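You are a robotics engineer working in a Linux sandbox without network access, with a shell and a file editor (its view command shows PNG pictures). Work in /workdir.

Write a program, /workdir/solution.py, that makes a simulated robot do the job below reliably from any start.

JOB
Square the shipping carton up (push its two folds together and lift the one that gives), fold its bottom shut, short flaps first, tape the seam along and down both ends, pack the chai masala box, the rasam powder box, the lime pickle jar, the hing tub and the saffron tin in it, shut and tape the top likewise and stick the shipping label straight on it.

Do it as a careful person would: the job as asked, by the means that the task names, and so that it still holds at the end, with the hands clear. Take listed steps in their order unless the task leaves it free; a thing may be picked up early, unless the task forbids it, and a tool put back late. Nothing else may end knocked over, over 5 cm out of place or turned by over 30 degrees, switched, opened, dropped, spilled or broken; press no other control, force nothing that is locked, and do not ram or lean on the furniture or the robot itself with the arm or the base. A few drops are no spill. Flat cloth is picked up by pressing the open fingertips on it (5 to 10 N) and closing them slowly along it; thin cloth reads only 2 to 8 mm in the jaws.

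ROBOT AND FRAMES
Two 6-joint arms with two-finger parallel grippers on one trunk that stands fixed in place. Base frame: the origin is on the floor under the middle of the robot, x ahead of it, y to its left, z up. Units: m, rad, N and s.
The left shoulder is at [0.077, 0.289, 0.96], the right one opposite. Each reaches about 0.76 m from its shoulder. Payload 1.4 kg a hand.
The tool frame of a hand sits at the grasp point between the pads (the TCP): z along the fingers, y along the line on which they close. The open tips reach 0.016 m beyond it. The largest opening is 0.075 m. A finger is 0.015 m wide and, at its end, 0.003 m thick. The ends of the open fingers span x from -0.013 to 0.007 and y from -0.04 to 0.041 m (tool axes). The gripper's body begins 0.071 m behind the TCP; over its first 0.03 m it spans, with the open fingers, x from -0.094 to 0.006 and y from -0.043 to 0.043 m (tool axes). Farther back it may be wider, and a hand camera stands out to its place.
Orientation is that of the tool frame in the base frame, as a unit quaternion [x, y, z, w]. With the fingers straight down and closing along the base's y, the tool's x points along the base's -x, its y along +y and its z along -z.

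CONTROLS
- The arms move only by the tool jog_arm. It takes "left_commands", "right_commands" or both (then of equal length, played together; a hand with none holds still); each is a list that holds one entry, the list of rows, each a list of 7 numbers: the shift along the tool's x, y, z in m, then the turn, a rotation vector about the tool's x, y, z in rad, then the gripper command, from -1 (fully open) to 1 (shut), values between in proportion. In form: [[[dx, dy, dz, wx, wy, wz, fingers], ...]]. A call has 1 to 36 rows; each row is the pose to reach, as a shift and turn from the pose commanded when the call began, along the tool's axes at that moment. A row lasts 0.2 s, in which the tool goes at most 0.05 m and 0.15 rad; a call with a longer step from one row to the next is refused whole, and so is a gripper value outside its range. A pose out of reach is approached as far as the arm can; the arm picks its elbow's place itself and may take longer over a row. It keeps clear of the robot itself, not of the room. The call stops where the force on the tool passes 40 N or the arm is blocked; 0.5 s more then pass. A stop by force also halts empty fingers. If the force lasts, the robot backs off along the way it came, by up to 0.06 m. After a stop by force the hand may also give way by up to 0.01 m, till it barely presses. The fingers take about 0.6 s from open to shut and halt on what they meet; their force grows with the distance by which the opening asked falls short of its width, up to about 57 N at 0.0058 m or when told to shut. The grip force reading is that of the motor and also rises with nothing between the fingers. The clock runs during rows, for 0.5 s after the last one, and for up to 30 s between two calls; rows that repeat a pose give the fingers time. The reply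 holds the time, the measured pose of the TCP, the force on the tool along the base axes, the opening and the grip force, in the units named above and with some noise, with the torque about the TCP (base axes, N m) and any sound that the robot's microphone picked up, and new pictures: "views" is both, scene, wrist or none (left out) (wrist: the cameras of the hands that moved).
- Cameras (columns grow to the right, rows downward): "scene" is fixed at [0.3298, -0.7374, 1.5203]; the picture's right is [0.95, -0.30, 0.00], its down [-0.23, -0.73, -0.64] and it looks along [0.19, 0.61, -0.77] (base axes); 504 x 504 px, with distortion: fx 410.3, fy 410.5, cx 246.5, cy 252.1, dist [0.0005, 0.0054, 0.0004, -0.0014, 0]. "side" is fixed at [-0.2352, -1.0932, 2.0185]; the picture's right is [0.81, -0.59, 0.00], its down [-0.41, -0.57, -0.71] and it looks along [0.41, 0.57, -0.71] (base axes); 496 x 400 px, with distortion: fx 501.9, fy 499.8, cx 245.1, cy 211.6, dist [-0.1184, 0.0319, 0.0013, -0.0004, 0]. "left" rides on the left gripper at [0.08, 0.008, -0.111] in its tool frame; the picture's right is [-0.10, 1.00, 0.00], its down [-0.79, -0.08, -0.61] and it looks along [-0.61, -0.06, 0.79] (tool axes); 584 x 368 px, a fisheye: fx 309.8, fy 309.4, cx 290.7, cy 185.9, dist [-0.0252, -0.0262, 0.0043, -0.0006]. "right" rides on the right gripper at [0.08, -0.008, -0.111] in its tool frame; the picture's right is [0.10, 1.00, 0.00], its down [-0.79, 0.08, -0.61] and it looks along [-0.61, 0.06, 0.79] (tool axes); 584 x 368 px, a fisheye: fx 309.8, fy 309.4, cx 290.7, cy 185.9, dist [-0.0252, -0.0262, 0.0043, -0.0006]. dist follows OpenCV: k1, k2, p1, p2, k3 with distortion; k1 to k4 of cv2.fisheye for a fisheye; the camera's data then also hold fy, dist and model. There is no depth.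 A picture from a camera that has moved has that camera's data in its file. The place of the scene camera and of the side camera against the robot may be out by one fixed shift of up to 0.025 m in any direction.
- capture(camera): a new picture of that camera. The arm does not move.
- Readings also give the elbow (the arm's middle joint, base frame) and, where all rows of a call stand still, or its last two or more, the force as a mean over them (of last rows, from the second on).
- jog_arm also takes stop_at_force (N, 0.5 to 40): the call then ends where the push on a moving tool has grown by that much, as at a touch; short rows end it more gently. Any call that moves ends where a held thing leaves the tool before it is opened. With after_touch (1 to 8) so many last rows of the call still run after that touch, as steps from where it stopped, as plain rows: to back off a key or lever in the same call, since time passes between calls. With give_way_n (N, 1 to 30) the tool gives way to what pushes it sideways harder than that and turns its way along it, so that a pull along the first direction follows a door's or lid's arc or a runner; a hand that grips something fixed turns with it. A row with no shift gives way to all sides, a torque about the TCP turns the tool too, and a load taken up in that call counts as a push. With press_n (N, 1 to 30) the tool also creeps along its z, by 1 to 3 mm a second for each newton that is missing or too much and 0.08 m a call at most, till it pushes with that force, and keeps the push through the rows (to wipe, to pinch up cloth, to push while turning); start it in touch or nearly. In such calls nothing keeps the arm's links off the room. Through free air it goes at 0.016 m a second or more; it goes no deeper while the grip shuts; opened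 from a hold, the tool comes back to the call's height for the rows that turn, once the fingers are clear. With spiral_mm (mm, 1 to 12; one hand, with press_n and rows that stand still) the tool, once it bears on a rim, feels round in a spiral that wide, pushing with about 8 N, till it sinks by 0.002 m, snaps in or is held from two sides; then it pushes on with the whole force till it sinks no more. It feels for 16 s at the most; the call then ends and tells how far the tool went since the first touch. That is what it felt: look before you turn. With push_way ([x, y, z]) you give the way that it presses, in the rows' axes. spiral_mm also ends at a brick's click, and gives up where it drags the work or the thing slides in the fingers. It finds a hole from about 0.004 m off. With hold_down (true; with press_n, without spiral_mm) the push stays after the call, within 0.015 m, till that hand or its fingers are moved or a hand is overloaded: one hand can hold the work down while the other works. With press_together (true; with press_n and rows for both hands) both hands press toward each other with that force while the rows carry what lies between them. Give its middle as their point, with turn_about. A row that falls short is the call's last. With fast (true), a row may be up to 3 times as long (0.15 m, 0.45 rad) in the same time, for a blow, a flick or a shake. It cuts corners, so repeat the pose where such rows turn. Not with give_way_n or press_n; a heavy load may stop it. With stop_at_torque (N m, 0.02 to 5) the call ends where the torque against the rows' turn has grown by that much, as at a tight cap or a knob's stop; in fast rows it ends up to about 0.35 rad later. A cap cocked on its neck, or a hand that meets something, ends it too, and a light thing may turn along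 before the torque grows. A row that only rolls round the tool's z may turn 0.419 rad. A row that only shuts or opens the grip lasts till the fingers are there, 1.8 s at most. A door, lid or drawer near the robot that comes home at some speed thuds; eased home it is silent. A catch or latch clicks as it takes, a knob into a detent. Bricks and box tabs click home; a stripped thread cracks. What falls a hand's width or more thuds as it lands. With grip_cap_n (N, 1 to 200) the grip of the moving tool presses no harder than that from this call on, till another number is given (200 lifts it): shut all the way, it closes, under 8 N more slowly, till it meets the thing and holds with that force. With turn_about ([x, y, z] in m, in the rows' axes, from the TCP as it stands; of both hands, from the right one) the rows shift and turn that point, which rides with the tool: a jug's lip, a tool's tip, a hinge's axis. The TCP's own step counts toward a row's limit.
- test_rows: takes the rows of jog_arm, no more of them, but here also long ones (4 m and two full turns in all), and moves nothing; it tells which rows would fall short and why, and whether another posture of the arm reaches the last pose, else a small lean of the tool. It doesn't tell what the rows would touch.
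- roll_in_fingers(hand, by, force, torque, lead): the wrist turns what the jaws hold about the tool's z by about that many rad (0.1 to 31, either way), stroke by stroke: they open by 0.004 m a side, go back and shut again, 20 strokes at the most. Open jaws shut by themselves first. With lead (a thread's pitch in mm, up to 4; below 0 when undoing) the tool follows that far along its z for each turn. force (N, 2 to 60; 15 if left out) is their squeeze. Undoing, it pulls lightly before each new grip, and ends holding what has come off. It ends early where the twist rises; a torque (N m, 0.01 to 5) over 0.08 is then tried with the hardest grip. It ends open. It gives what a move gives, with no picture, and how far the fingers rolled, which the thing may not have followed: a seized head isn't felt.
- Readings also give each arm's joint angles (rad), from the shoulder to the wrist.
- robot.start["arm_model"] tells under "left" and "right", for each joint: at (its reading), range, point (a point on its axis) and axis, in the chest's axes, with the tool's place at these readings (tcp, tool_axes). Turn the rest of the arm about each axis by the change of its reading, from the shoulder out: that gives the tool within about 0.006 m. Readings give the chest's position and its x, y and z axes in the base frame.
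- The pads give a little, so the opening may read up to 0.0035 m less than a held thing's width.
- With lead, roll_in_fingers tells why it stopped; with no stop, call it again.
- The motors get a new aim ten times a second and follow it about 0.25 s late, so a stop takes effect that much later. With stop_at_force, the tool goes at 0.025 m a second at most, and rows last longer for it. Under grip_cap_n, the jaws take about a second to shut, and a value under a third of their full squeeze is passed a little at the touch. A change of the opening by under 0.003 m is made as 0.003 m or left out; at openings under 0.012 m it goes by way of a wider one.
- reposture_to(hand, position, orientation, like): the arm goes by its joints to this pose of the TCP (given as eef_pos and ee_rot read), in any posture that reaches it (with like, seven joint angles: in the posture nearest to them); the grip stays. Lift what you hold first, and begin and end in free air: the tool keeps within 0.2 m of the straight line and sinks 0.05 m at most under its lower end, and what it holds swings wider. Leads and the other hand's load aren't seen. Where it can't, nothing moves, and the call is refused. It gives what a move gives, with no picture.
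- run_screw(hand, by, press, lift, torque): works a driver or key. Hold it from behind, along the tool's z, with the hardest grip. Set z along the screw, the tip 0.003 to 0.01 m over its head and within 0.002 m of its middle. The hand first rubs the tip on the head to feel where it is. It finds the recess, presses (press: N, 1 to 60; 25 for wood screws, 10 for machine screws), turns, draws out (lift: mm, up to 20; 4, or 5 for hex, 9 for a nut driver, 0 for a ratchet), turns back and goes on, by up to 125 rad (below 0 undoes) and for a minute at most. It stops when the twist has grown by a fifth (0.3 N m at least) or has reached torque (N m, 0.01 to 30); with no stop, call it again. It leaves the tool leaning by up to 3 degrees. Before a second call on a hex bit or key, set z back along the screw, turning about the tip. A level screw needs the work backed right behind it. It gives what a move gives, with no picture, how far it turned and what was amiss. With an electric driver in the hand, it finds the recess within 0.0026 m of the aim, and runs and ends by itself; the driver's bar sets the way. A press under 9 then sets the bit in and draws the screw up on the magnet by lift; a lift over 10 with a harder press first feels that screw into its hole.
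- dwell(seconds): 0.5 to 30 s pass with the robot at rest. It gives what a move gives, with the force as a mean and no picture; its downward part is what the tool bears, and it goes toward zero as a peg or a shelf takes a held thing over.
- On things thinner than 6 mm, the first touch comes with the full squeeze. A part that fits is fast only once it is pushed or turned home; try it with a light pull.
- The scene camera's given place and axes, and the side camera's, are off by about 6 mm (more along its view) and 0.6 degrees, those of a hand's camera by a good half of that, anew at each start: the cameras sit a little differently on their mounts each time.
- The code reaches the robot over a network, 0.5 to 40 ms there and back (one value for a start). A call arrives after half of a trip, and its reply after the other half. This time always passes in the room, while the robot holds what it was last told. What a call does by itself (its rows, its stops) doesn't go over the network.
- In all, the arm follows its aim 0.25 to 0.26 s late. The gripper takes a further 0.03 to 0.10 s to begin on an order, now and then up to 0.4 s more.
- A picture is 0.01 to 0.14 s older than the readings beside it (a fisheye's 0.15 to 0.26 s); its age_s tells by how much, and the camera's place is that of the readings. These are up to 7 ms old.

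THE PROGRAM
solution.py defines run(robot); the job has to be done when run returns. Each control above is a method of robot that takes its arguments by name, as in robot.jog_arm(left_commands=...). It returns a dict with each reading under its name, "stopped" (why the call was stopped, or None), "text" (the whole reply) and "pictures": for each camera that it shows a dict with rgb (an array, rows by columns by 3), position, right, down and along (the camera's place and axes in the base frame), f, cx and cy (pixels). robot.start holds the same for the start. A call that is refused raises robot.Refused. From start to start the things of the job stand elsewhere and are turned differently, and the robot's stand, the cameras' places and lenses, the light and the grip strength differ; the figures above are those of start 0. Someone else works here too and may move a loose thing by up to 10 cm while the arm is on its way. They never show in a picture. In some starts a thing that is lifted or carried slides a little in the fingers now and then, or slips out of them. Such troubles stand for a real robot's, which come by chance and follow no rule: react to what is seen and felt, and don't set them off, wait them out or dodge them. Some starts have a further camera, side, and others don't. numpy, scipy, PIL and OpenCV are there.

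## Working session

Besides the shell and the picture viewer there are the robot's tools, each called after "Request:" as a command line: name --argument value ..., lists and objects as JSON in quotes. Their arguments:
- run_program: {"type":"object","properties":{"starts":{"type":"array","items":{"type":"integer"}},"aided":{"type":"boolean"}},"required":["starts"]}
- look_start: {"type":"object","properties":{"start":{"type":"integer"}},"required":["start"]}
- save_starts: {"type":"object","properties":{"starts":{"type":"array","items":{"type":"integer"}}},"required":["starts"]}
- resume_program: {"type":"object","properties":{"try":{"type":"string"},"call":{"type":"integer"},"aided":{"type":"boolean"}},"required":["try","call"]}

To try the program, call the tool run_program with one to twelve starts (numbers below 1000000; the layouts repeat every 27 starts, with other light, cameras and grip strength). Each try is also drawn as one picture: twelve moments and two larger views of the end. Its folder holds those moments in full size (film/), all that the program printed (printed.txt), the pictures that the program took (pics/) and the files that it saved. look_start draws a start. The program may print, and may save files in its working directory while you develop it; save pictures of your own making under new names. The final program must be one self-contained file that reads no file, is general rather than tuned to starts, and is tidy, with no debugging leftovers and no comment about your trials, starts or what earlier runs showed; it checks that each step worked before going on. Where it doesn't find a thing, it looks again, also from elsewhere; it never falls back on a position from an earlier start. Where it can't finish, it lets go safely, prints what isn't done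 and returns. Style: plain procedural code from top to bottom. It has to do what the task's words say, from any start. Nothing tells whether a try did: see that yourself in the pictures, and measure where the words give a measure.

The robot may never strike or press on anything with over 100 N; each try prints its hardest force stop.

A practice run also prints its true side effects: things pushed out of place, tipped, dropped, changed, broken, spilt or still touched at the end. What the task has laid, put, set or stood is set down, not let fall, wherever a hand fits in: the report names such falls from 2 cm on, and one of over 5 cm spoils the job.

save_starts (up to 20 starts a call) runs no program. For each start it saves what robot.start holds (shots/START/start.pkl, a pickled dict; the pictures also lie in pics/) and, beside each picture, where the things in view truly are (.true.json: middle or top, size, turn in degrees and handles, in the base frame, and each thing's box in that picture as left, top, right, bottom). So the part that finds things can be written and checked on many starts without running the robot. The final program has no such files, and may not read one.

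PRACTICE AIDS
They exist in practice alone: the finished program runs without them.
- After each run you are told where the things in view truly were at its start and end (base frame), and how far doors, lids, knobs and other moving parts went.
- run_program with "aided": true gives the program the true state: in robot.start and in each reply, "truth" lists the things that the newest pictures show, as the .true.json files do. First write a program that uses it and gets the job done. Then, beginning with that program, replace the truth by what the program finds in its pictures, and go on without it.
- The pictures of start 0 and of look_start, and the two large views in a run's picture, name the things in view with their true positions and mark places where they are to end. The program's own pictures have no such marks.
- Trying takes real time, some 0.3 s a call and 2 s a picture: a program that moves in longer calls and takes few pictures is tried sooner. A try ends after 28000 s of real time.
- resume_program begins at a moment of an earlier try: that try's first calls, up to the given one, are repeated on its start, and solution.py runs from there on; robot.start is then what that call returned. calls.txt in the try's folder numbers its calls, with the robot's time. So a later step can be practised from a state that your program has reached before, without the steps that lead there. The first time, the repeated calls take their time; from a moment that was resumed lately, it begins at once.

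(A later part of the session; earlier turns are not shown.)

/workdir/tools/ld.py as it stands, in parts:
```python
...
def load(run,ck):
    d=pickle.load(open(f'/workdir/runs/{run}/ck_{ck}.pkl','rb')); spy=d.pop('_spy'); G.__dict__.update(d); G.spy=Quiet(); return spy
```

```bash
cd /workdir && for s in 2 5 1 3; do echo "#### $s"; awk '/== ckpt 5/{f=1} f' runs/100_start$s/log.txt | grep -v "! eased" | head -40 | cut -c1-230; done
```

```text
#### 2
[334 565s] == ckpt 5 call 334 16:51:45 cpu 15
[334 565s] == 5 turning it over
[335 573s]      ~  [0.358, -0.135, 0.876] yaw -89
[340 575s]    lookout [-3.  1. -1.] [-2. -2.  8.]
[340 575s]    box [ 0.446 -0.136] 2 1.00/0.97 err [-3.  1.] 0 | 
[343 584s]      ~  [0.359, -0.133, 0.876] yaw -89
[343 584s]    clamp [ -9. 126.  -2.] [  -0. -126.    1.]
[344 592s]      ~ rightT=7 [0.497, -0.149, 0.792] yaw -78
[345 595s]      ~ leftT=11 rightT=31 [0.52, -0.145, 0.792] yaw -69
[346 597s]      ~ leftT=-52 rightT=-24 [0.538, -0.151, 0.792] yaw -77
[347 604s]      ~ leftT=-31 rightT=-17 [0.554, -0.167, 0.792] yaw -69
[351 604s]    lookout [0. 0. 1.] [ 3. -4. 13.]
[351 604s]    box [ 0.474 -0.201] 22 0.99/0.86 err [-3. -0.] 0 | leftT=-31 rightT=-17
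[351 604s]    legs [ 1  1  1  1  1 -1]
[352 611s]      ~ leftT=-31 rightT=-17 [0.554, -0.166, 0.792] yaw -68
[353 612s]    >> the right forearm leant on something, up to 7 N
[354 614s]    >> the right forearm leant on something, up to 10 N
[355 616s]    >> the right forearm leant on something, up to 6 N
[355 616s]      ~ leftT=-18 rightT=-14 [0.555, -0.157, 0.795] yaw -66
[355 616s]    clamp [-52. 115.  -1.] [  48. -117.    9.]
[356 624s]      ~ leftT=-22 rightT=-14 [0.417, -0.139, 0.801] yaw -90 tilt 13
[357 625s]      ~ leftT=-20 rightT=-14 [0.364, -0.133, 0.817] yaw -94 tilt 13
[358 628s]      ~ leftT=-14 rightT=-14 [0.404, -0.142, 0.757] yaw -90 tilt 9
[359 630s]      ~ leftT=-22 rightT=-14 [0.428, -0.14, 0.742] yaw -92 tilt 0
[360 637s]      ~ leftT=-22 [0.428, -0.14, 0.742] yaw -92 tilt 0
[364 637s]    lookout [-1. -1.  1.] [ 2. -2. 11.]
[364 637s]    box [ 0.466 -0.144] -3 0.98/0.87 err [35. -2.] -2 | leftT=-22 rightT=-14
[364 637s]    legs [-1 -1 -1 -1 -1 -1]
[365 644s]      ~ leftT=-22 rightT=-14 [0.428, -0.14, 0.742] yaw -92 tilt 0
[368 648s]      ~ leftT=-22 rightT=-14 [0.428, -0.139, 0.742] yaw -92 tilt 0
[368 648s]    clamp [  2. 125.  -2.] [ -10. -127.    2.]
[369 655s]      ~ leftT=-22 rightT=-14 [0.331, -0.139, 0.911] yaw -91 tilt 82
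[370 659s]      ~ leftT=-22 rightT=-14 [0.359, -0.15, 0.876] yaw -85
[376 667s]    lookout [-1.  0.  2.] [ 2. -3. 13.]
[376 667s]    box [ 0.447 -0.146] 5 1.00/0.87 err [-3. -1.] 0 | leftT=-22 rightT=-14
[376 667s]    legs [-1 -1 -1 -1 -1 -1]
[376 667s] TROUBLE the carton did not come to stand on its bottom
#### 5
[293 500s] == ckpt 5 call 293 16:50:11 cpu 14
[293 500s] == 5 turning it over
[294 508s]      ~  [0.353, -0.139, 0.876] yaw -89
[299 510s]    box [ 0.438 -0.133] 1 0.99/0.97 err [-1.  3.] 0 | 
[303 522s]      ~  [0.354, -0.136, 0.876] yaw -89
[303 522s]    clamp [ -7. 120.   5.] [   1. -123.    1.]
[304 529s]      ~ rightT=7 [0.5, -0.173, 0.792] yaw -94
[305 532s]      ~ leftT=-4 rightT=65 [0.529, -0.197, 0.792] yaw -89
[306 534s]      ~ leftT=-32 rightT=70 [0.53, -0.228, 0.792] yaw -91
[307 542s]      ~ leftT=-32 rightT=38 [0.552, -0.216, 0.792] yaw -85
[311 542s]    box [ 0.463 -0.22 ] 5 0.98/0.88 err [0. 3.] 0 | leftT=-32 rightT=38
[311 542s]    legs [1 1 1 1 1 1]
[315 552s]      ~ leftT=-17 rightT=38 [0.555, -0.212, 0.792] yaw -84
[315 552s]    clamp [-14. 119.   5.] [   7. -123.   -4.]
[316 560s]      ~ leftT=-24 rightT=38 [0.524, -0.198, 0.792] yaw -90
[318 565s]      ~ leftT=-56 rightT=73 [0.555, -0.213, 0.792] yaw -84
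[319 567s]      ~ leftT=-38 rightT=79 [0.552, -0.255, 0.792] yaw -85
[320 574s]      ~ leftT=-38 rightT=43 [0.575, -0.27, 0.792] yaw -89
[324 574s]    box [ 0.486 -0.266] 1 0.97/0.87 err [0. 4.] 0 | leftT=-38 rightT=43
[324 574s]    legs [1 1 1 1 1 1]
[328 584s]      ~ leftT=-19 rightT=43 [0.577, -0.264, 0.792] yaw -89
[328 584s]    clamp [ -6. 120.   3.] [   1. -122.   -1.]
[329 592s]      ~ leftT=-29 rightT=43 [0.523, -0.204, 0.793] yaw -89
[330 595s]      ~ leftT=-29 rightT=43 [0.523, -0.204, 0.792] yaw -89
[331 598s]      ~ leftT=-55 rightT=73 [0.553, -0.213, 0.792] yaw -84
[332 600s]      ~ rightT=78 [0.552, -0.255, 0.793] yaw -84
[333 608s]      ~ leftT=-39 rightT=44 [0.581, -0.276, 0.792] yaw -92
[337 608s]    box [ 0.492 -0.269] -3 0.98/0.87 err [ 23. -23.] -1 | leftT=-39 rightT=44
[337 608s]    legs [1 1 1 1 1 1]
[337 608s] TROUBLE the carton did not come to stand on its bottom
#### 1
[290 514s] == ckpt 5 call 290 16:50:33 cpu 14
[290 514s] == 5 turning it over
[291 522s]      ~  [0.352, -0.134, 0.876] yaw -90
[296 525s]    box [ 0.437 -0.134] 0 1.00/0.98 err [0. 3.] 0 | 
[300 536s]      ~  [0.352, -0.13, 0.876] yaw -90
[300 536s]    clamp [ -3. 122.   0.] [  -3. -124.   -0.]
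[301 544s]      ~ rightT=4 [0.496, -0.157, 0.807] yaw -89
[302 547s]      ~ rightT=63 [0.532, -0.208, 0.792] yaw -85
[303 549s]      ~ rightT=74 [0.531, -0.279, 0.792] yaw -83
[304 556s]      ~ rightT=40 [0.561, -0.279, 0.793] yaw -78
[308 556s]    box [ 0.473 -0.299] 12 0.98/0.92 err [-1.  1.] 0 | rightT=40
[308 556s]    legs [1 1 1 1 1 1]
[309 565s]    >> right hand out of reach, approached as far as the arm can: row 33 (row 33: joint 4 at its end (1 is at the shoulder); short by 0.0
[311 569s]      ~ rightT=40 [0.563, -0.287, 0.793] yaw -79
[312 573s]      ~ rightT=40 [0.518, -0.148, 0.793] yaw -96
[312 573s]    short of [-5.  5.  0.] [ 5.  5. -0.]
[313 574s]      ~ leftT=3 rightT=40 [0.517, -0.142, 0.793] yaw -94
[313 574s]    short of [-1.  0.  0.] [-3.  1. -0.]
[314 576s]      ~ rightT=40 [0.517, -0.143, 0.793] yaw -95
[319 584s]    box [ 0.428 -0.139] -5 0.98/0.94 err [ 0. -1.] 0 | rightT=40
[319 584s] == ckpt 6 call 319 16:51:36 cpu 18
[319 584s] == 6 packing
[319 584s]    slot saffron tin 0.002 -75 [ 0.006  0.    49.     0.046]
[325 590s]    found saffron tin [0.4533 0.1456 0.    ] 0.96 0.72
[325 590s]      err saffron tin [-4. -3.]  tilt 0
[330 597s]    gripped saffron tin 0.0449 0.046
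[335 609s]    >> stopped in row 3 (left hand): the arm was blocked; the commanded pose is now the measured one [0.6, -2.2, 2.4] [-0.3, 0.0, 0.6]
[336 614s]    >> stopped in row 17 (left hand): the arm was blocked; the commanded pose is now the measured one [-0.2, 0.4, 0.1] [0.2, -0.4, -0.8]
[336 614s]    put saffron tin 0.0449 [ 2.  2. -1.]
[341 618s]    box [ 0.403 -0.082] -2 0.99/0.94 err [0. 1.] 1 | rightT=41
[347 627s]    found rasam powder box [ 0.4356  0.224  -0.0559] 0.99 0.9
[347 627s]      err rasam powder box [ 5. -2.] -1 tilt 0
[352 634s]    gripped rasam powder box 0.033 0.034
[358 640s]    put rasam powder box 0.033 [-2. -0.  4.]
[366 646s]    found lime pickle jar [0.4805 0.2977 0.    ] 0.99 0.88
[374 656s]    found lime pickle jar [0.4798 0.2966 0.    ] 0.96 0.7
[379 660s]    found lime pickle jar [0.4794 0.295  0.    ] 0.99 0.8
[379 660s]      err lime pickle jar [ 3. -3.]  tilt 0
[384 667s]    gripped lime pickle jar 0.0512 0.052
[390 674s]    put lime pickle jar 0.0512 [-1. -3.  3.]
#### 3
[281 482s] == ckpt 5 call 281 16:49:56 cpu 14
[281 482s] == 5 turning it over
[282 490s]      ~  [0.35, -0.14, 0.876] yaw -91
[287 493s]    box [ 0.435 -0.134] 0 0.99/0.97 err [-3.  1.] 0 | 
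[291 504s]      ~  [0.351, -0.136, 0.876] yaw -92
[291 504s]    clamp [ -3. 121.   3.] [  -5. -124.   -1.]
[292 511s]      ~  [0.496, -0.151, 0.901] yaw -95 tilt 114
[293 515s]      ~ rightT=47 [0.516, -0.151, 0.8] yaw -87
[294 517s]      ~ rightT=21 [0.519, -0.148, 0.792] yaw -88
[299 524s]    box [ 0.431 -0.147] 3 0.99/0.97 err [-3. -2.] 1 | rightT=21
[299 524s]    legs [1 1 1 1 1 0]
[299 524s] == ckpt 6 call 299 16:50:32 cpu 15
[299 524s] == 6 packing
[299 524s]    slot saffron tin 0.002 -67 [ 0.016 45.    49.     0.046]
[305 530s]    found saffron tin [ 0.6189  0.2988 -0.5236] 0.99 0.85
[305 530s]      err saffron tin [-0. -6.]  tilt 0
[310 537s]    gripped saffron tin 0.0448 0.046
[317 551s]    put saffron tin 0.0448 [ 3.  4. -0.]
[318 552s]    >> the left forearm leant on something, up to 6 N
[319 555s]    >> the left forearm leant on something, up to 6 N
[322 555s]    box [0.518 0.072] -10 0.74/0.74 err [107. 256.] -28 | rightT=129
[322 555s]    slot hing tub 0.003 -100 [  0.011 -45.     41.      0.04 ]
[323 563s]    >> the left forearm leant on something, up to 5 N
[327 564s]    found hing tub [0.541  0.2405 0.    ] 0.95 0.23
[335 576s]    found hing tub [0.5207 0.2463 0.    ] 0.93 0.53
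[335 576s]    slot hing tub 0.003 -100 [  0.005 -75.     41.      0.04 ]
[339 579s]    found hing tub [0.5569 0.2023 0.    ] 0.93 0.61
[347 593s]    found hing tub [0.52   0.2409 0.    ] 0.92 0.52
[347 593s]    slot hing tub 0.003 -100 [  0.005 -90.     41.      0.04 ]
[351 597s]    found hing tub [0.5298 0.1755 0.    ] 0.96 0.66
[353 599s]    >> the left forearm leant on something, up to 5 N
[354 600s]    >> the left forearm leant on something, up to 6 N
[355 601s]    >> the left forearm leant on something, up to 6 N
[356 602s]    >> the left forearm leant on something, up to 6 N
[356 602s]    !! route left 0.002 [np.float64(0.006), np.float64(0.031)]
[357 610s]    >> the left forearm leant on something, up to 4 N
[364 617s]    found hing tub [0.5231 0.2676 0.    ] 0.98 0.6
[364 617s]    slot hing tub 0.003 -100 [  0.016 -45.     41.      0.04 ]
[370 624s]    found hing tub [0.5724 0.2618 0.    ] 0.95 0.4
[378 636s]    found hing tub [0.518  0.2486 0.    ] 0.96 0.58
```

```bash
cd /workdir && awk '/== ckpt 4/{f=1} f' runs/100_start7/log.txt | grep -v "! eased" | head -70 | cut -c1-200; tail -30 runs/100_start7/printed.txt | cut -c1-250
```

```text
[168 302s] == ckpt 4 call 168 16:46:41 cpu 11
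[168 302s] == 4 taping the bottom
[175 314s]    gun at hover [-0.002 -0.001  0.014] 0.9869 0.8636
[175 314s]      err gun [-8.  1.] 0 tilt 0
[179 319s]    gripped gun 0.0218 51.2
[184 331s]      gun tack true-model vuz [-4.  2. -5.] tilt 85 91 roller [   5. -100.   54.]
[185 334s]      gun tack pressed true-model vuz [-3.  2. -4.] tilt 85 91 roller [  3. -72.  16.]
[187 338s]    >> heard: thud | stopped in row 2 (right hand): the held thing left the tool; the commanded pose is now the measured one [0.2, -0.3, 3.4] [0.2, -0.3, 0.3]
[197 352s]    found gun [ 0.6581 -0.489   1.3746] 0.97 0.84
[203 361s]    gun at hover [-0.    -0.001  0.004] 0.9855 0.6336
[203 361s]      err gun [-5. -3.] 0 tilt 0
[206 366s]    >> stopped in row 2 (right hand): the arm was blocked (hand on something outside); the commanded pose is now the measured one [-1.0, 0.0, 2.3] [-0.8, 1.9, 3.7]
[208 368s]    gripped gun 0 38.7
[218 383s]    found gun [ 0.6836 -0.4997  1.5593] 0.97 0.84
[224 392s]    gun at hover [-0.008 -0.004 -0.025] 0.9601 0.5852
[224 392s]      err gun [-14.  -7.] -2 tilt 0
[228 398s]    gripped gun 0 39.4
[238 413s]    found gun [ 0.6939 -0.4856  1.5386] 0.97 0.83
[244 422s]    gun at hover [-0.012 -0.003 -0.018] 0.9394 0.6386
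[244 422s]      err gun [-19.  -6.] -2 tilt 0
[248 427s]    >> stopped in row 1 (right hand): the force on the tool passed its limit at 40 N (the readings are from after the stop); the commande [-1.0, 0.2, 2.9] [-2.7, 1.0, 1.2]
[250 430s]    gripped gun 0 39.1
[260 444s]    found gun [ 0.7125 -0.4753  1.604 ] 0.97 0.84
[266 453s]    gun at hover [0.002 0.    0.015] 0.9746 0.8223
[266 453s]      err gun [-3. -3.] 0 tilt 0
[278 472s]    found gun [ 0.7264 -0.4704  1.7117] 0.97 0.84
[284 481s]    gun at hover [ 0.    -0.     0.025] 0.9683 0.8162
[284 481s]      err gun [-7. -4.] 0 tilt 0
[296 500s]    found gun [ 0.7687 -0.4708  1.9728] 0.97 0.84
[302 509s]    gun at hover [0.006 0.002 0.059] 0.9781 0.8923
[302 509s]      err gun [ 1. -3.] 2 tilt 0
[306 516s]    >> stopped in row 1 (right hand): the force on the tool passed its limit at 40 N (the readings are from after the stop); the commande [0.8, 0.2, 3.8] [-1.1, 0.7, 0.8]
[308 518s]    gripped gun 0 39.5
[318 534s]    found gun [ 0.7867 -0.47    2.0891] 0.97 0.82
[318 534s] TROUBLE the tape gun could not be picked up
```

```bash
cd /workdir && awk '/== ckpt 6/{f=1} f' runs/100_start0/log.txt | grep -v "! eased" | head -70 | cut -c1-200; cat src/things.py
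```

```text
[386 683s] == ckpt 6 call 386 16:54:25 cpu 19
[386 683s] == 6 packing
[386 683s]    slot saffron tin 0.002 -75 [  0.01  -30.     49.      0.046]
[392 688s]    found saffron tin [0.571  0.1559 0.    ] 1 0.58
[392 688s]      err saffron tin [ 2. -3.]  tilt 0
[397 695s]    gripped saffron tin 0.0448 0.046
[404 710s]    put saffron tin 0.0448 [ 2. -1.  2.]
[409 714s]    box [ 0.437 -0.148] -3 0.99/0.94 err [-1.  1.] 1 | rightT=5
[409 714s]    slot hing tub 0.005 -103 [ 0.021 15.    49.     0.04 ]
[415 722s]    found hing tub [0.4454 0.1667 0.    ] 0.96 0.33
[423 733s]    found hing tub [0.4487 0.17   0.    ] 0.99 0.79
[423 733s]    slot hing tub 0.005 -103 [ 0.02 15.   49.    0.04]
[427 737s]    found hing tub [0.458  0.1679 0.    ] 0.95 0.25
[432 744s]    gripped hing tub 0.0392 0.04
[439 760s]    put hing tub 0.0389 [ 2. -3.  7.]
[444 764s]    box [ 0.436 -0.148] -3 1.00/0.94 err [-2.  1.] 0 | rightT=5
[444 764s]    slot lime pickle jar 0.003 -78 [ 0.025  0.    34.     0.052]
[450 772s]    found lime pickle jar [0.3879 0.2868 0.4686] 0.89 0.57
[458 782s]    found lime pickle jar [0.4193 0.2833 0.    ] 0.72 0.56
[458 782s]    slot lime pickle jar 0.003 -78 [ 0.025  0.    34.     0.052]
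[462 785s]    found lime pickle jar [0.3954 0.2874 0.    ] 0.81 0.47
[467 794s]    gripped lime pickle jar 0 0.052
[478 807s]    found lime pickle jar [0.3709 0.2797 0.    ] 0.78 0.54
[478 807s]    slot lime pickle jar 0.003 -78 [ 0.025  0.    34.     0.052]
[482 811s]    found lime pickle jar [0.3517 0.2872 0.    ] 0.76 0.42
[490 821s]    found lime pickle jar [0.3706 0.2804 0.    ] 0.77 0.54
[490 821s]    slot lime pickle jar 0.003 -78 [ 0.025  0.    34.     0.052]
[494 825s]    found lime pickle jar [0.3533 0.2879 0.    ] 0.75 0.42
[498 834s]    gripped lime pickle jar 0 0.052
[509 848s]    found lime pickle jar [0.3828 0.2884 0.    ] 0.75 0.52
[509 848s]    slot lime pickle jar 0.003 -78 [ 0.025  0.    34.     0.052]
[513 852s]    found lime pickle jar [0.3734 0.2991 0.    ] 0.71 0.38
[521 862s]    found lime pickle jar [0.3826 0.2874 0.    ] 0.77 0.52
[521 862s]    slot lime pickle jar 0.003 -78 [ 0.025  0.    34.     0.052]
[525 866s]    found lime pickle jar [0.373  0.2992 0.    ] 0.72 0.37
[530 875s]    gripped lime pickle jar 0 0.052
[541 890s]    found lime pickle jar [0.4018 0.279  0.    ] 0.61 0.54
[549 901s]    found lime pickle jar [0.391  0.2625 0.    ] 0.8 0.45
[549 901s] TROUBLE the lime pickle jar could not be picked up
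from calib import *
from scipy.optimize import minimize

# Least and greatest hue (degrees) and saturation of the colours that things are told by.
HUES = {'red': (-14, 9, 0.3, 1), 'orange': (10, 23, 0.55, 1), 'tape': (20, 38, 0.53, 1), 'card': (24, 41, 0.27, 0.9), 'yellow': (41, 58, 0.6, 1),
        'cream': (42, 62, 0.22, 0.55), 'lime': (75, 124, 0.25, 1), 'green': (128, 168, 0.27, 1)}
# Length, breadth, height, whether it is round, and colours.
GOODS = {'hing tub': (0.04, 0.04, 0.062, True, 'yellow red'), 'saffron tin': (0.046, 0.046, 0.036, True, 'red'),
         'lime pickle jar': (0.052, 0.052, 0.07, True, 'lime cream'), 'chai masala box': (0.056, 0.034, 0.075, False, 'green'),
         'rasam powder box': (0.056, 0.034, 0.075, False, 'orange')}


def colours(cam):
    """A picture's pixels by colour."""
    if 'colours' not in cam:
        brown(cam)
        hue, sat, val = cv2.split(cv2.cvtColor(cam['im'] / 255, cv2.COLOR_RGB2HSV))
        hue = (hue + 40) % 360 - 40
        px = project(cam, ground(0.34, 0.72, -0.7, 0.34, TABLE, 0.006))
        px = px[in_view(cam, px, 2)].astype(int)
        s, v = sat[px[:, 1], px[:, 0]], val[px[:, 1], px[:, 0]]
        v = v[(s < 0.09) & (v > 0.33)]
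        if len(v) > 600:
            G.level[cam['name']] = np.percentile(v, 60)
        level = G.level.get(cam['name'], 0.55)
        C = {name: (hue > a) & (hue < b) & (sat > c) & (sat <= d) & (val > 0.3 * level) for name, (a, b, c, d) in HUES.items()}
        C['red'] &= (val > 0.65 * level) | (sat > 0.7)
        C['white'] = (sat < 0.25) & (val > min(1.35 * level, 0.92))
        C['paper'] = C['white'] | ((sat > 0.08) & (sat < 0.27) & (hue > 20) & (hue < 65) & (val > 1.05 * level))
        C['table'] = (sat < 0.12) & (val > 0.65 * level) & ~C['paper']
        C['drab'] = C['table'] | ((sat < 0.27) & (hue > 5) & (hue < 45) & (val > 0.6 * level) & ~C['white'])
        C['dark'] = (sat < 0.35) & (val < 0.6 * level)
        cam['colours'] = C
    return cam['colours']


def votes(cam, kind):
    """Where a picture speaks for a thing (1) and against it (-1); kind is 'its colours / colours that cannot hide it'."""
    if kind not in cam:
        C = colours(cam)
        yes, no = (sum((C[name] for name in names.split()), np.zeros(cam['rgb'].shape[:2], np.float32)) > 0 for names in kind.split('/'))
        cam[kind] = cv2.GaussianBlur((yes.astype(np.float32) - (no & ~yes)) * unhidden(cam), (0, 0), 0.8)
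    return cam[kind]


def placed(x, P):
    """Points of a thing that stands on the table at x = (x, y, turn)."""
    return V(x[0], x[1], TABLE) + np.asarray(P) @ rot(Z, x[2]).T


def sweep(cams, stamp, turns, area, avoid=()):
    """The place in an area at which some points [(kind, x, y, z)] of a thing best match the pictures."""
    cell, rim = 0.005, 0.005 * math.ceil(max(math.hypot(x, y) for _, x, y, _ in stamp) / 0.005 + 1)
    maps = {}
    for kind, z in {(e[0], e[3]) for e in stamp}:
        P = ground(area[0] - rim, area[1] + rim, area[2] - rim, area[3] + rim, TABLE + z, cell)
        maps[kind, z] = 0
        for cam in cams:
            px = project(cam, P)
            maps[kind, z] += sample(votes(cam, kind), px) * (in_view(cam, px, 2) & ((P - cam['p']) @ cam['R'][:, 2] > 0))
    k = round(rim / cell)
    P = P[k:-k, k:-k]
    free = np.ones(P.shape[:2])
    for x, y, r in avoid:
        free *= np.hypot(P[..., 0] - x, P[..., 1] - y) > r
    best = (-np.inf, None)
    for t in np.radians(turns):
        total = 0
        for kind, x, y, z in stamp:
            i, j = k + np.round(rot(Z, t)[:2, :2] @ V(x, y) / cell).astype(int)
            total = total + maps[kind, z][i:i + P.shape[0], j:j + P.shape[1]]
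        total = cv2.GaussianBlur(total * free / len(stamp), (0, 0), 1.0) - 100 * (1 - free)
        i = np.unravel_index(total.argmax(), total.shape)
        if total[i] > best[0]:
            best = (total[i], V(*P[i][:2], t))
    return best[1]


def windows(cams, parts, margin):
    """For each picture that shows the parts, the votes round them at a scale that suits their size."""
    out = []
    for cam in cams:
        P = np.vstack([np.vstack(lumps) for lumps in parts.values()])
        if ((P - cam['p']) @ cam['R'][:, 2]).max() < 0.03:
            continue
        px, H, W = project(cam, P), *cam['rgb'].shape[:2]
        pad = margin * cam['f'][0] / np.linalg.norm(P.mean(0) - cam['p']) + 2
        lo, hi = np.maximum(px.min(0) - pad, 0).astype(int), np.minimum(px.max(0) + pad, (W, H)).astype(int)
        if (hi - lo).min() > 4:
            k = int(np.clip(400 / (hi - lo).max(), 1, 4))
            out.append((cam, lo, k, {kind: cv2.resize(votes(cam, kind)[lo[1]:hi[1], lo[0]:hi[0]], None, fx=k, fy=k) for kind in parts}))
    return out


def outlines(window, parts):
    """For each kind, a window's votes and the mask of the convex lumps of that kind."""
    cam, lo, k, crops = window
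    for kind, lumps in parts.items():
        px = np.clip(((project(cam, np.vstack(lumps)) - lo + 0.5) * k - 0.5) * 16, -3e5, 3e5).astype(np.int32)
        mask, i = np.zeros(crops[kind].shape, np.uint8), 0
        for lump in lumps:
            cv2.fillConvexPoly(mask, cv2.convexHull(px[i:i + len(lump)]), 1, cv2.LINE_8, 4)
            i += len(lump)
        yield crops[kind], mask


def match(cams, shape, x, steps, margin=0.04):
    """Moves a shape's unknowns x till its outline best matches the pictures.

    shape(x) gives {kind: [points of a convex lump]}. Returns x, the share of the votes inside the outline that
    speak for it, and the share of the outline that they fill in the best picture."""
    x, steps = np.array(x, float), np.array(steps, float)
    for scale in (1.0, 0.3):
        wins = windows(cams, shape(x), margin)
        if not wins:
            return x, 0.0, 0.0

        def lack(d):
            parts = shape(x + d * steps)
            return 2.0 * d @ d - sum(cv2.mean(crop, mask)[0] * cv2.countNonZero(mask) / w[2] ** 2 for w in wins for crop, mask in outlines(w, parts))
        simplex = np.vstack([np.zeros(len(x)), np.eye(len(x)) * scale]) - scale / (len(x) + 1)
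        x = x + steps * minimize(lack, simplex[0], method='Nelder-Mead', options=dict(initial_simplex=simplex, xatol=0.03, fatol=1e9, maxfev=70 * len(x))).x
    tally = np.array([sum(V(np.maximum(crop[mask > 0], 0).sum(), np.abs(crop[mask > 0]).sum(), mask.sum()) for crop, mask in outlines(w, shape(x))) / w[2] ** 2 for w in wins])
    return x, tally[:, 0].sum() / (tally[:, 1].sum() + 1), (tally[:, 0] / (tally[:, 2] + 30)).max()


def good_shape(name):
    a, b, high, is_round, hues = GOODS[name]
    body = drum(0, 0, a / 2, 0, high) if is_round else cuboid(-a / 2, a / 2, -b / 2, b / 2, 0, high)
    return lambda x: {hues + ' / drab': [placed(x, body)]}


def fit_good(cams, name, x, turns):
    """Place (x, y, turn) of one of the goods near x, starting from each of some turns; None if it is not there."""
    fits = [match(cams, good_shape(name), (*x[:2], t), (0.008, 0.008, 0.0 if GOODS[name][3] else 0.16 * len(turns)), 0.02) for t in turns]
    x, pure, full = max(fits, key=lambda e: e[1] + e[2])
    log('   found', name, x.round(4), round(pure, 2), round(full, 2))  # dev
    return x if pure > 0.65 and full > 0.4 else None


def find_good(cams, name):
    """Place (x, y, turn) of one of the goods, or None."""
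    _, _, high, is_round, hues = GOODS[name]
    kind = hues + ' / drab'
    own = hues.split()[0] + ' / drab red yellow'
    stamp = [(kind, x, y, high * 0.5) for x, y in ((0.012, 0), (-0.012, 0), (0, 0.012), (0, -0.012))] + [(kind, 0, 0, high * 0.9), (kind, 0, 0, high * 0.1)]
    stamp += [(own, 0, 0, high * (0.95 if 'lime' in own else 0.2))] * 4
    avoid = [(*G.at[n][:2], 0.03) for n in GOODS if n != name and n in G.at]
    avoid += [(*placed(G.at['gun'], V(x, -0.01, 0))[:2], 0.06) for x in (-0.12, -0.05, 0.04) if 'gun' in G.at]
    return fit_good(cams, name, sweep(cams, stamp, [0], (0.2, 0.85, -0.35, 0.46), avoid), [0] if is_round else [0, 1.05, 2.1])


def gun_shape(x):
    return {'tape red / table': [placed(x, drum(0.039, 0.008, 0.054, 0.005, 0.053))],
            'red / table card': [placed(x, cuboid(-0.1535, -0.025, -0.029, -0.009, 0.013, 0.045)), placed(x, drum(0.039, 0.008, 0.038, 0.053, 0.055))]}


def find_gun(cams, area=(0.3, 0.8, -0.8, -0.3)):
    """Place (x, y, turn) of the tape gun as it lies on its side, or None."""
    stamp = [('red / table card', x, -0.019, 0.04) for x in (-0.14, -0.11, -0.08, -0.05)] + [('red / table card', 0.039, 0.008, 0.055)] * 2
    stamp += [('tape / table', 0.039 + 0.046 * math.cos(a), 0.008 + 0.046 * math.sin(a), 0.052) for a in (0, 1.6, 3.1, 4.7)]
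    x, pure, full = match(cams, gun_shape, sweep(cams, stamp, range(-180, 180, 6), area), (0.006, 0.006, 0.06), 0.02)
    log('   found gun', x.round(4), round(pure, 2), round(full, 2))  # dev
    return x if pure > 0.8 and full > 0.4 else None


def find_label(cams, area=(0.35, 0.85, -0.15, 0.4)):
    """Middle and heading (from its free end into the feeder) of the label, or None."""
    stamp = [('white /', x, y, 0.075) for x in (-0.048, -0.024, 0, 0.024, 0.048) for y in (-0.03, 0.03)]
    stamp += [('/ white', x, y, 0.075) for x in (-0.048, -0.024, 0, 0.024, 0.048) for y in (-0.05, 0.05)]
    stamp += [('dark / white', 0.072, y, 0.075) for y in (-0.03, 0, 0.03)] + [('/ white', -0.07, y, 0.075) for y in (-0.03, 0, 0.03)]

    def shape(x):
        return {'white / table': [placed(x, cuboid(-0.057, 0.057, -0.038, 0.038, 0.075, 0.075))]}
    avoid = [(*placed(G.at['leaflet'], V(x, y, 0))[:2], 0.09) for x in (0.05, 0.15) for y in np.linspace(-0.18, 0.18, 7)]
    x, pure, full = match(cams, shape, sweep(cams, stamp, range(-90, 90, 6), area, avoid), (0.005, 0.005, 0.08), 0.02)
    log('   found label', x.round(4), round(pure, 2), round(full, 2))  # dev
    return x if pure > 0.55 and full > 0.4 else None


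def find_leaflet(cams):
    """Middle of the leaflet's front edge on the table, and the way it leans back."""
    stamp = [('paper / table', 0.02, y, 0.027) for y in np.linspace(-0.19, 0.19, 7)] + [('table / paper', -0.015, y, 0) for y in np.linspace(-0.19, 0.19, 7)]
    stamp += [('table / paper', 0.02, y, 0.027) for y in (-0.23, 0.23)]
    return sweep(cams, stamp, range(-24, 25, 2), (0.6, 0.95, -0.5, 0.1))


def find_edge(cams, axis, lo, hi, along):
    """Where along an axis (0 or 1), between lo and hi, the table top ends."""
    u, v = np.meshgrid(np.arange(min(lo, hi) - 0.016, max(lo, hi) + 0.016, 0.002), np.arange(*along, 0.01), indexing='ij')
    P = np.stack([*((u, v), (v, u))[axis], np.full(u.shape, TABLE)], -1)
    step = 0
    for cam in cams:
        px = project(cam, P)
        top = sample(votes(cam, 'table /'), px)[::int(np.sign(hi - lo))]
        seen = (in_view(cam, px, 2) & ((P - cam['p']) @ cam['R'][:, 2] > 0))[::int(np.sign(hi - lo))]
        step = step + sum(((top[8 + k:len(top) - 8 + k] - top[8 - k:len(top) - 8 - k]) * (seen[16:] & seen[:-16])).sum(1) for k in (2, 4, 8))
    return u[::int(np.sign(hi - lo)), 0][8 + step.argmax()]
```

View /workdir/runs/100_start7/film.png

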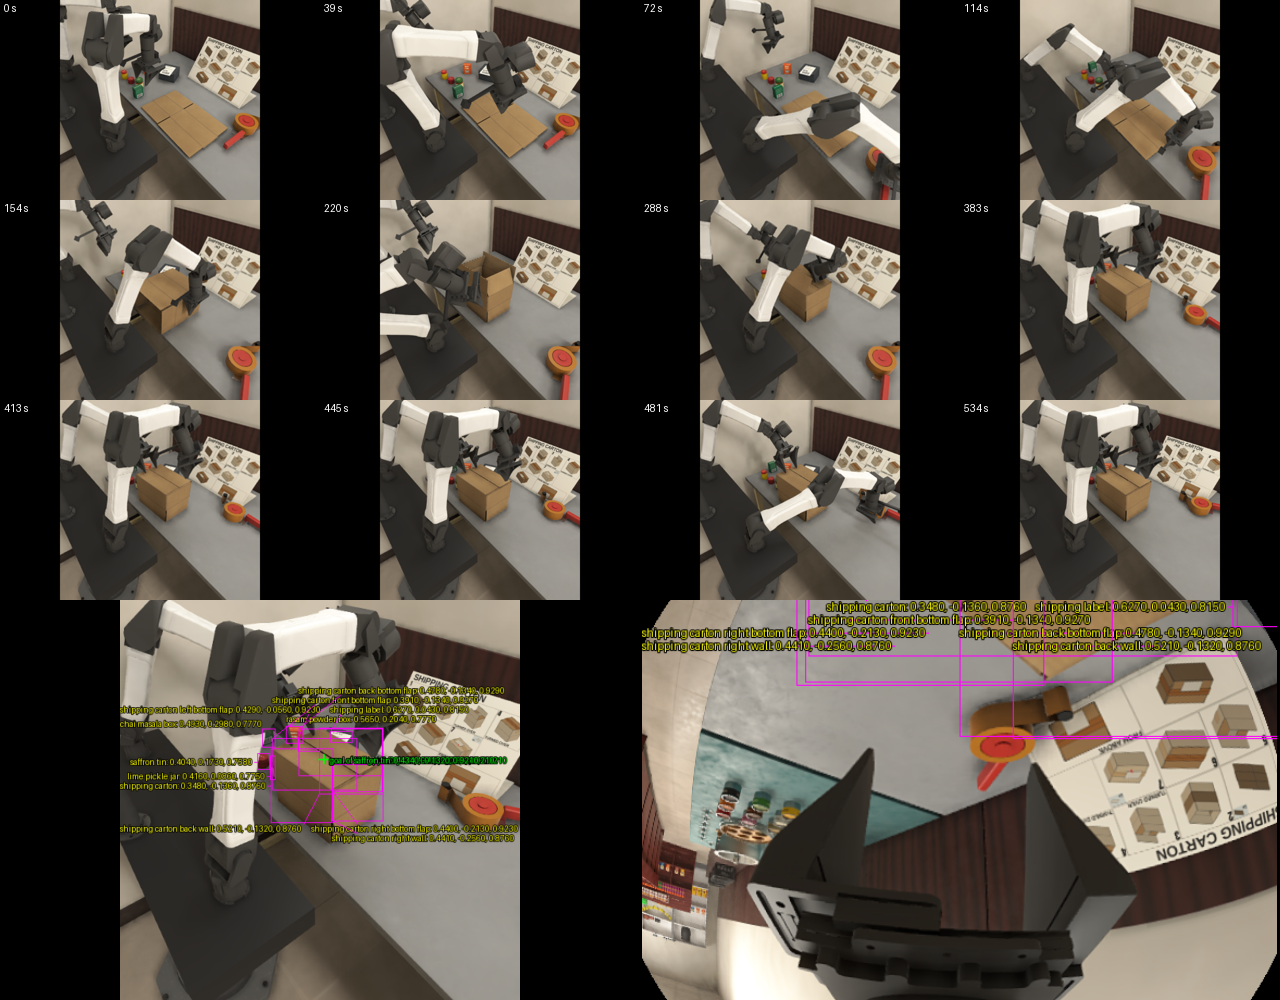

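```bash
cd /workdir && ls runs/100_start7 | head -30; for d in runs/0[89]* runs/100*; do awk -v d=$(basename $d) '/== [0-9]+ /{st=$4" "$5" "$6} /held thing left|thud/{ if (st !~ /^3 /) print d, st, substr($0,1,110)}' $d/log.txt 2>/dev/null; done | cut -c1-190; ls runs | sed 's/_.*//' | uniq -c | tail -25 | tr '\n' ' '
```

```text
calls.txt
ck_1.pkl
ck_2.pkl
ck_3.pkl
ck_4.pkl
d_box_110.pkl
d_box_119.pkl
d_box_127.pkl
d_box_138.pkl
d_box_146.pkl
d_box_157.pkl
d_box_168.pkl
d_lying_100.pkl
film
film.png
log.txt
pics
printed.txt
solution.py
081_start12 1 squaring the [102 174s]    >> heard: thud
087_start5 4 taping the [181 328s]    >> stopped in row 5 (right hand): the held thing left the tool; the commanded pose is now the me
090_start5 4 taping the [261 466s]    >> heard: thud | stopped in row 25 (right hand): the held thing left the tool; the commanded pos
098_start37 2 standing it [105 174s]    >> stopped in row 6 (right hand): the held thing left the tool; the commanded pose is now the me
098_start9 6 packing  [333 604s]    >> heard: thud, thud
098_start9 6 packing  [424 744s]    >> heard: thud
100_start0 2 standing it [106 172s]    >> stopped in row 6 (right hand): the held thing left the tool; the commanded pose is now the me
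100_start1 2 standing it [135 221s]    >> stopped in row 6 (right hand): the held thing left the tool; the commanded pose is now the me
100_start2 2 standing it [135 202s]    >> stopped in row 6 (right hand): the held thing left the tool; the commanded pose is now the me
100_start5 0 clearing the [53 86s]    >> stopped in row 6 (left hand): the held thing left the tool; the commanded pose is now the measu
100_start7 2 standing it [103 167s]    >> stopped in row 6 (right hand): the held thing left the tool; the commanded pose is now the me
100_start7 4 taping the [187 338s]    >> heard: thud | stopped in row 2 (right hand): the held thing left the tool; the commanded pose
      1 074       1 075       1 076      12 079       2 080       4 081       3 082       1 083       1 084       1 085       1 086       1 087       1 088       1 089       1 090       1 091       1 092       1 093       4 094       1 095       1 096       1 097       8 098       1 099       8 100 
```

```bash
cd /workdir && grep -E "err (lime|hing|saffron|chai|rasam)|gripped|put |== [0-9]|leant|>>" runs/100_start0/log.txt | head -60 | cut -c1-170; python3 - <<'E'
import pickle,glob
for f in sorted(glob.glob('/workdir/runs/100_start0/d_box_*.pkl')):
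    d=pickle.load(open(f,'rb')); print(f[-7:-4],{k[:4]:(t['centre'],t['tilt']) for k,t in d['T'].items() if k in('lime pickle jar','hing tub','saffron tin')})
E
```

```text
[0 0s] == 0 clearing the table
[27 52s]      err hing tub [ 5. -2.]  tilt 0
[27 52s]      err saffron tin [ 6. -4.]  tilt 0
[27 52s]      err lime pickle jar [ 3. -3.]  tilt 0
[27 52s]      err chai masala box [ 5. -2.] 3 tilt 0
[27 52s]      err rasam powder box [ 5. -1.] 2 tilt 0
[37 65s]    gripped gun 0.0219 57.2
[51 80s]      err lime pickle jar [ 1. -2.]  tilt 0
[56 87s]    gripped lime pickle jar 0.0516 0.052
[63 97s]    put lime pickle jar 0.0516 [-1.  1.  1.]
[65 100s] == 1 squaring the carton up
[103 164s] == 2 standing it up
[106 172s]    >> stopped in row 6 (right hand): the held thing left the tool; the commanded pose is now the measured one [0.3, -0.5, 0.9] [-0.5, 0.4, -0.5]
[113 186s] == 3 folding its bottom shut
[169 304s] == 4 taping the bottom
[178 320s]    gripped gun 0.0219 57.2
[184 335s]    >> heard: rip, rip
[185 337s]    >> heard: rip, rip
[186 341s]    >> heard: snap
[193 351s]    >> heard: rip
[211 377s]    >> heard: rip
[216 386s]    >> heard: snap, rip
[217 389s]    >> heard: rip, rip
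[218 392s]    >> heard: rip, rip
[219 396s]    >> heard: rip, rip
[224 402s]    >> heard: rip
[226 404s]    >> heard: rip
[229 411s]    >> heard: snap
[251 441s]    gripped gun 0.0219 56.6
[277 482s]    >> heard: rip
[280 486s]    >> heard: rip
[285 494s]    >> heard: rip
[287 500s]    >> heard: snap
[309 529s]    gripped gun 0.0219 56.7
[320 550s]    >> heard: rip
[322 552s]    >> heard: rip
[323 554s]    >> heard: rip
[327 561s]    >> heard: snap, rip
[328 564s]    >> heard: rip, rip
[329 568s]    >> heard: rip, rip
[330 571s]    >> heard: rip, rip
[333 576s]    >> heard: rip
[335 578s]    >> heard: rip
[338 585s]    >> heard: snap
[346 598s]    >> heard: rip
[353 614s]    >> heard: snap
[359 621s] == 5 turning it over
[386 683s] == 6 packing
[392 688s]      err saffron tin [ 2. -3.]  tilt 0
[397 695s]    gripped saffron tin 0.0448 0.046
[404 710s]    put saffron tin 0.0448 [ 2. -1.  2.]
[432 744s]    gripped hing tub 0.0392 0.04
[439 760s]    put hing tub 0.0389 [ 2. -3.  7.]
[467 794s]    gripped lime pickle jar 0 0.052
[498 834s]    gripped lime pickle jar 0 0.052
[530 875s]    gripped lime pickle jar 0 0.052
113 {'lime': ([0.426, 0.284, 0.775], 0), 'hing': ([0.449, 0.174, 0.771], 0), 'saff': ([0.573, 0.16, 0.758], 0)}
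122 {'lime': ([0.426, 0.284, 0.775], 0), 'hing': ([0.449, 0.174, 0.771], 0), 'saff': ([0.573, 0.16, 0.758], 0)}
130 {'lime': ([0.426, 0.284, 0.775], 0), 'hing': ([0.449, 0.174, 0.771], 0), 'saff': ([0.573, 0.16, 0.758], 0)}
141 {'lime': ([0.426, 0.284, 0.775], 0), 'hing': ([0.449, 0.174, 0.771], 0), 'saff': ([0.573, 0.16, 0.758], 0)}
149 {'lime': ([0.426, 0.284, 0.775], 0), 'hing': ([0.449, 0.174, 0.771], 0), 'saff': ([0.573, 0.16, 0.758], 0)}
158 {'lime': ([0.426, 0.284, 0.775], 0), 'hing': ([0.449, 0.174, 0.771], 0), 'saff': ([0.573, 0.16, 0.758], 0)}
169 {'lime': ([0.426, 0.284, 0.775], 0), 'hing': ([0.449, 0.174, 0.771], 0), 'saff': ([0.573, 0.16, 0.758], 0)}
191 {'lime': ([0.426, 0.284, 0.775], 0), 'hing': ([0.449, 0.174, 0.771], 0), 'saff': ([0.573, 0.16, 0.758], 0)}
200 {'lime': ([0.426, 0.284, 0.775], 0), 'hing': ([0.449, 0.174, 0.771], 0), 'saff': ([0.573, 0.16, 0.758], 0)}
235 {'lime': ([0.426, 0.284, 0.775], 0), 'hing': ([0.449, 0.174, 0.771], 0), 'saff': ([0.573, 0.16, 0.758], 0)}
293 {'lime': ([0.426, 0.284, 0.775], 0), 'hing': ([0.449, 0.174, 0.771], 0), 'saff': ([0.573, 0.16, 0.758], 0)}
344 {'lime': ([0.426, 0.284, 0.775], 0), 'hing': ([0.449, 0.174, 0.771], 0), 'saff': ([0.573, 0.16, 0.758], 0)}
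352 {'lime': ([0.426, 0.284, 0.775], 0), 'hing': ([0.449, 0.174, 0.771], 0), 'saff': ([0.573, 0.16, 0.758], 0)}
365 {'lime': ([0.426, 0.284, 0.775], 0), 'hing': ([0.449, 0.174, 0.771], 0), 'saff': ([0.573, 0.16, 0.758], 0)}
377 {'lime': ([0.426, 0.284, 0.775], 0), 'hing': ([0.449, 0.174, 0.771], 0), 'saff': ([0.573, 0.16, 0.758], 0)}
386 {'lime': ([0.426, 0.284, 0.775], 0), 'hing': ([0.449, 0.174, 0.771], 0), 'saff': ([0.573, 0.16, 0.758], 0)}
409 {'lime': ([0.426, 0.296, 0.766], 90), 'hing': ([0.449, 0.174, 0.771], 0), 'saff': ([0.467, -0.23, 0.765], 0)}
444 {'lime': ([0.426, 0.296, 0.766], 90), 'hing': ([0.406, -0.233, 0.778], 0)}
```

```bash
cd /workdir && sed -n '386,410p' runs/100_start0/calls.txt | cut -c1-150; ls runs/100_start0/pics | awk -F_ '{print $1}' | uniq | tr '\n' ' ' | cut -c1-900; cat tools/m.py
```

```text
386 682.9 s capture
387 686.5 s jog_arm
388 687.4 s jog_arm
389 688.4 s jog_arm
390 688.4 s capture
391 688.4 s capture
392 688.5 s capture
393 690.1 s jog_arm
394 691.0 s jog_arm
395 692.0 s jog_arm
396 694.3 s jog_arm
397 695.3 s jog_arm
398 700.8 s jog_arm
399 701.8 s jog_arm
400 702.7 s jog_arm
401 706.3 s jog_arm
402 707.2 s jog_arm
403 708.2 s jog_arm
404 709.5 s jog_arm
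405 710.5 s jog_arm
406 713.8 s jog_arm
407 713.9 s capture
408 713.9 s capture
409 714.0 s capture
410 720.5 s jog_arm
000 001 004 005 007 009 010 012 013 015 016 019 020 021 023 024 027 028 030 031 032 033 038 039 040 059 060 061 081 082 083 084 096 097 098 099 120 121 122 123 132 133 134 135 142 143 144 145 151 152 153 154 164 165 166 173 174 175 181 182 183 184 194 195 196 199 200 201 217 218 219 226 227 228 263 264 265 275 276 277 323 324 325 336 337 338 376 377 378 384 385 386 396 397 398 399 408 409 410 411 417 418 419 420 424 425 426 441 442 443 447 448 449 451 453 455 456 457 459 460 461 476 477 478 482 483 484 486 488 490 491 492 494 495 496 506 508 510 511 512 514 515 516 518 520 522 523 524 526 527 528 537 539 541 542 543 545 546 547 549 551 553 554 555 557 558 559 569 571 573 574 575 577 579 581 582 583 
#!/usr/bin/env python
# m.py cols spec... ; spec = glob[:x0,y0,x1,y1][:scale]  (last run, or RUN)
import sys,glob,os,cv2,numpy as np
d='/workdir/runs/'+os.environ.get('RUN','-'); d=d if os.path.isdir(d) else sorted(glob.glob('/workdir/runs/'+os.environ.get('RUN','')+'*'))[-1]
if os.path.exists('/workdir/v/a.png'): os.remove('/workdir/v/a.png')
ims=[]
for s in sys.argv[2:]:
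    g,*o=s.split(':'); sc=1; box=None
    for e in o:
        if ',' in e: box=list(map(int,e.split(',')))
        else: sc=float(e)
    for f in sorted(glob.glob(g if g[0]=='/' else f'{d}/pics/{g}.png')):
        im=cv2.imread(f)
        if box: im=im[box[1]:box[3],box[0]:box[2]]
        im=cv2.resize(im,None,fx=sc,fy=sc,interpolation=cv2.INTER_CUBIC if sc>1 else cv2.INTER_AREA)
        cv2.putText(im,os.path.basename(f)[:-4],(2,12),0,.4,(0,255,255),1); ims.append(im)
n=int(sys.argv[1]); rows=[]
for i in range(0,len(ims),n):
    H=max(m.shape[0] for m in ims[i:i+n]); rows.append(np.hstack([np.pad(m,((0,H-m.shape[0]),(0,0),(0,0))) for m in ims[i:i+n]]))
W=max(r.shape[1] for r in rows); a=np.vstack([np.pad(r,((0,0),(0,W-r.shape[1]),(0,0))) for r in rows])
cv2.imwrite('/workdir/v/a.png',a); print(len(ims),a.shape)
```

```bash
cd /workdir && ls runs/100_start0/pics | grep -E '^(41[789]|42[0-6]|44[1-3])' | grep png | tr '\n' ' '; RUN=100_start0 tools/m.py 3 '42[456]_*' '44[123]_*'
```

```text
417_left.png 418_right.png 419_scene.png 420_side.png 424_left.png 425_scene.png 426_side.png 441_right.png 442_scene.png 443_side.png 6 (1008, 1584, 3)
```

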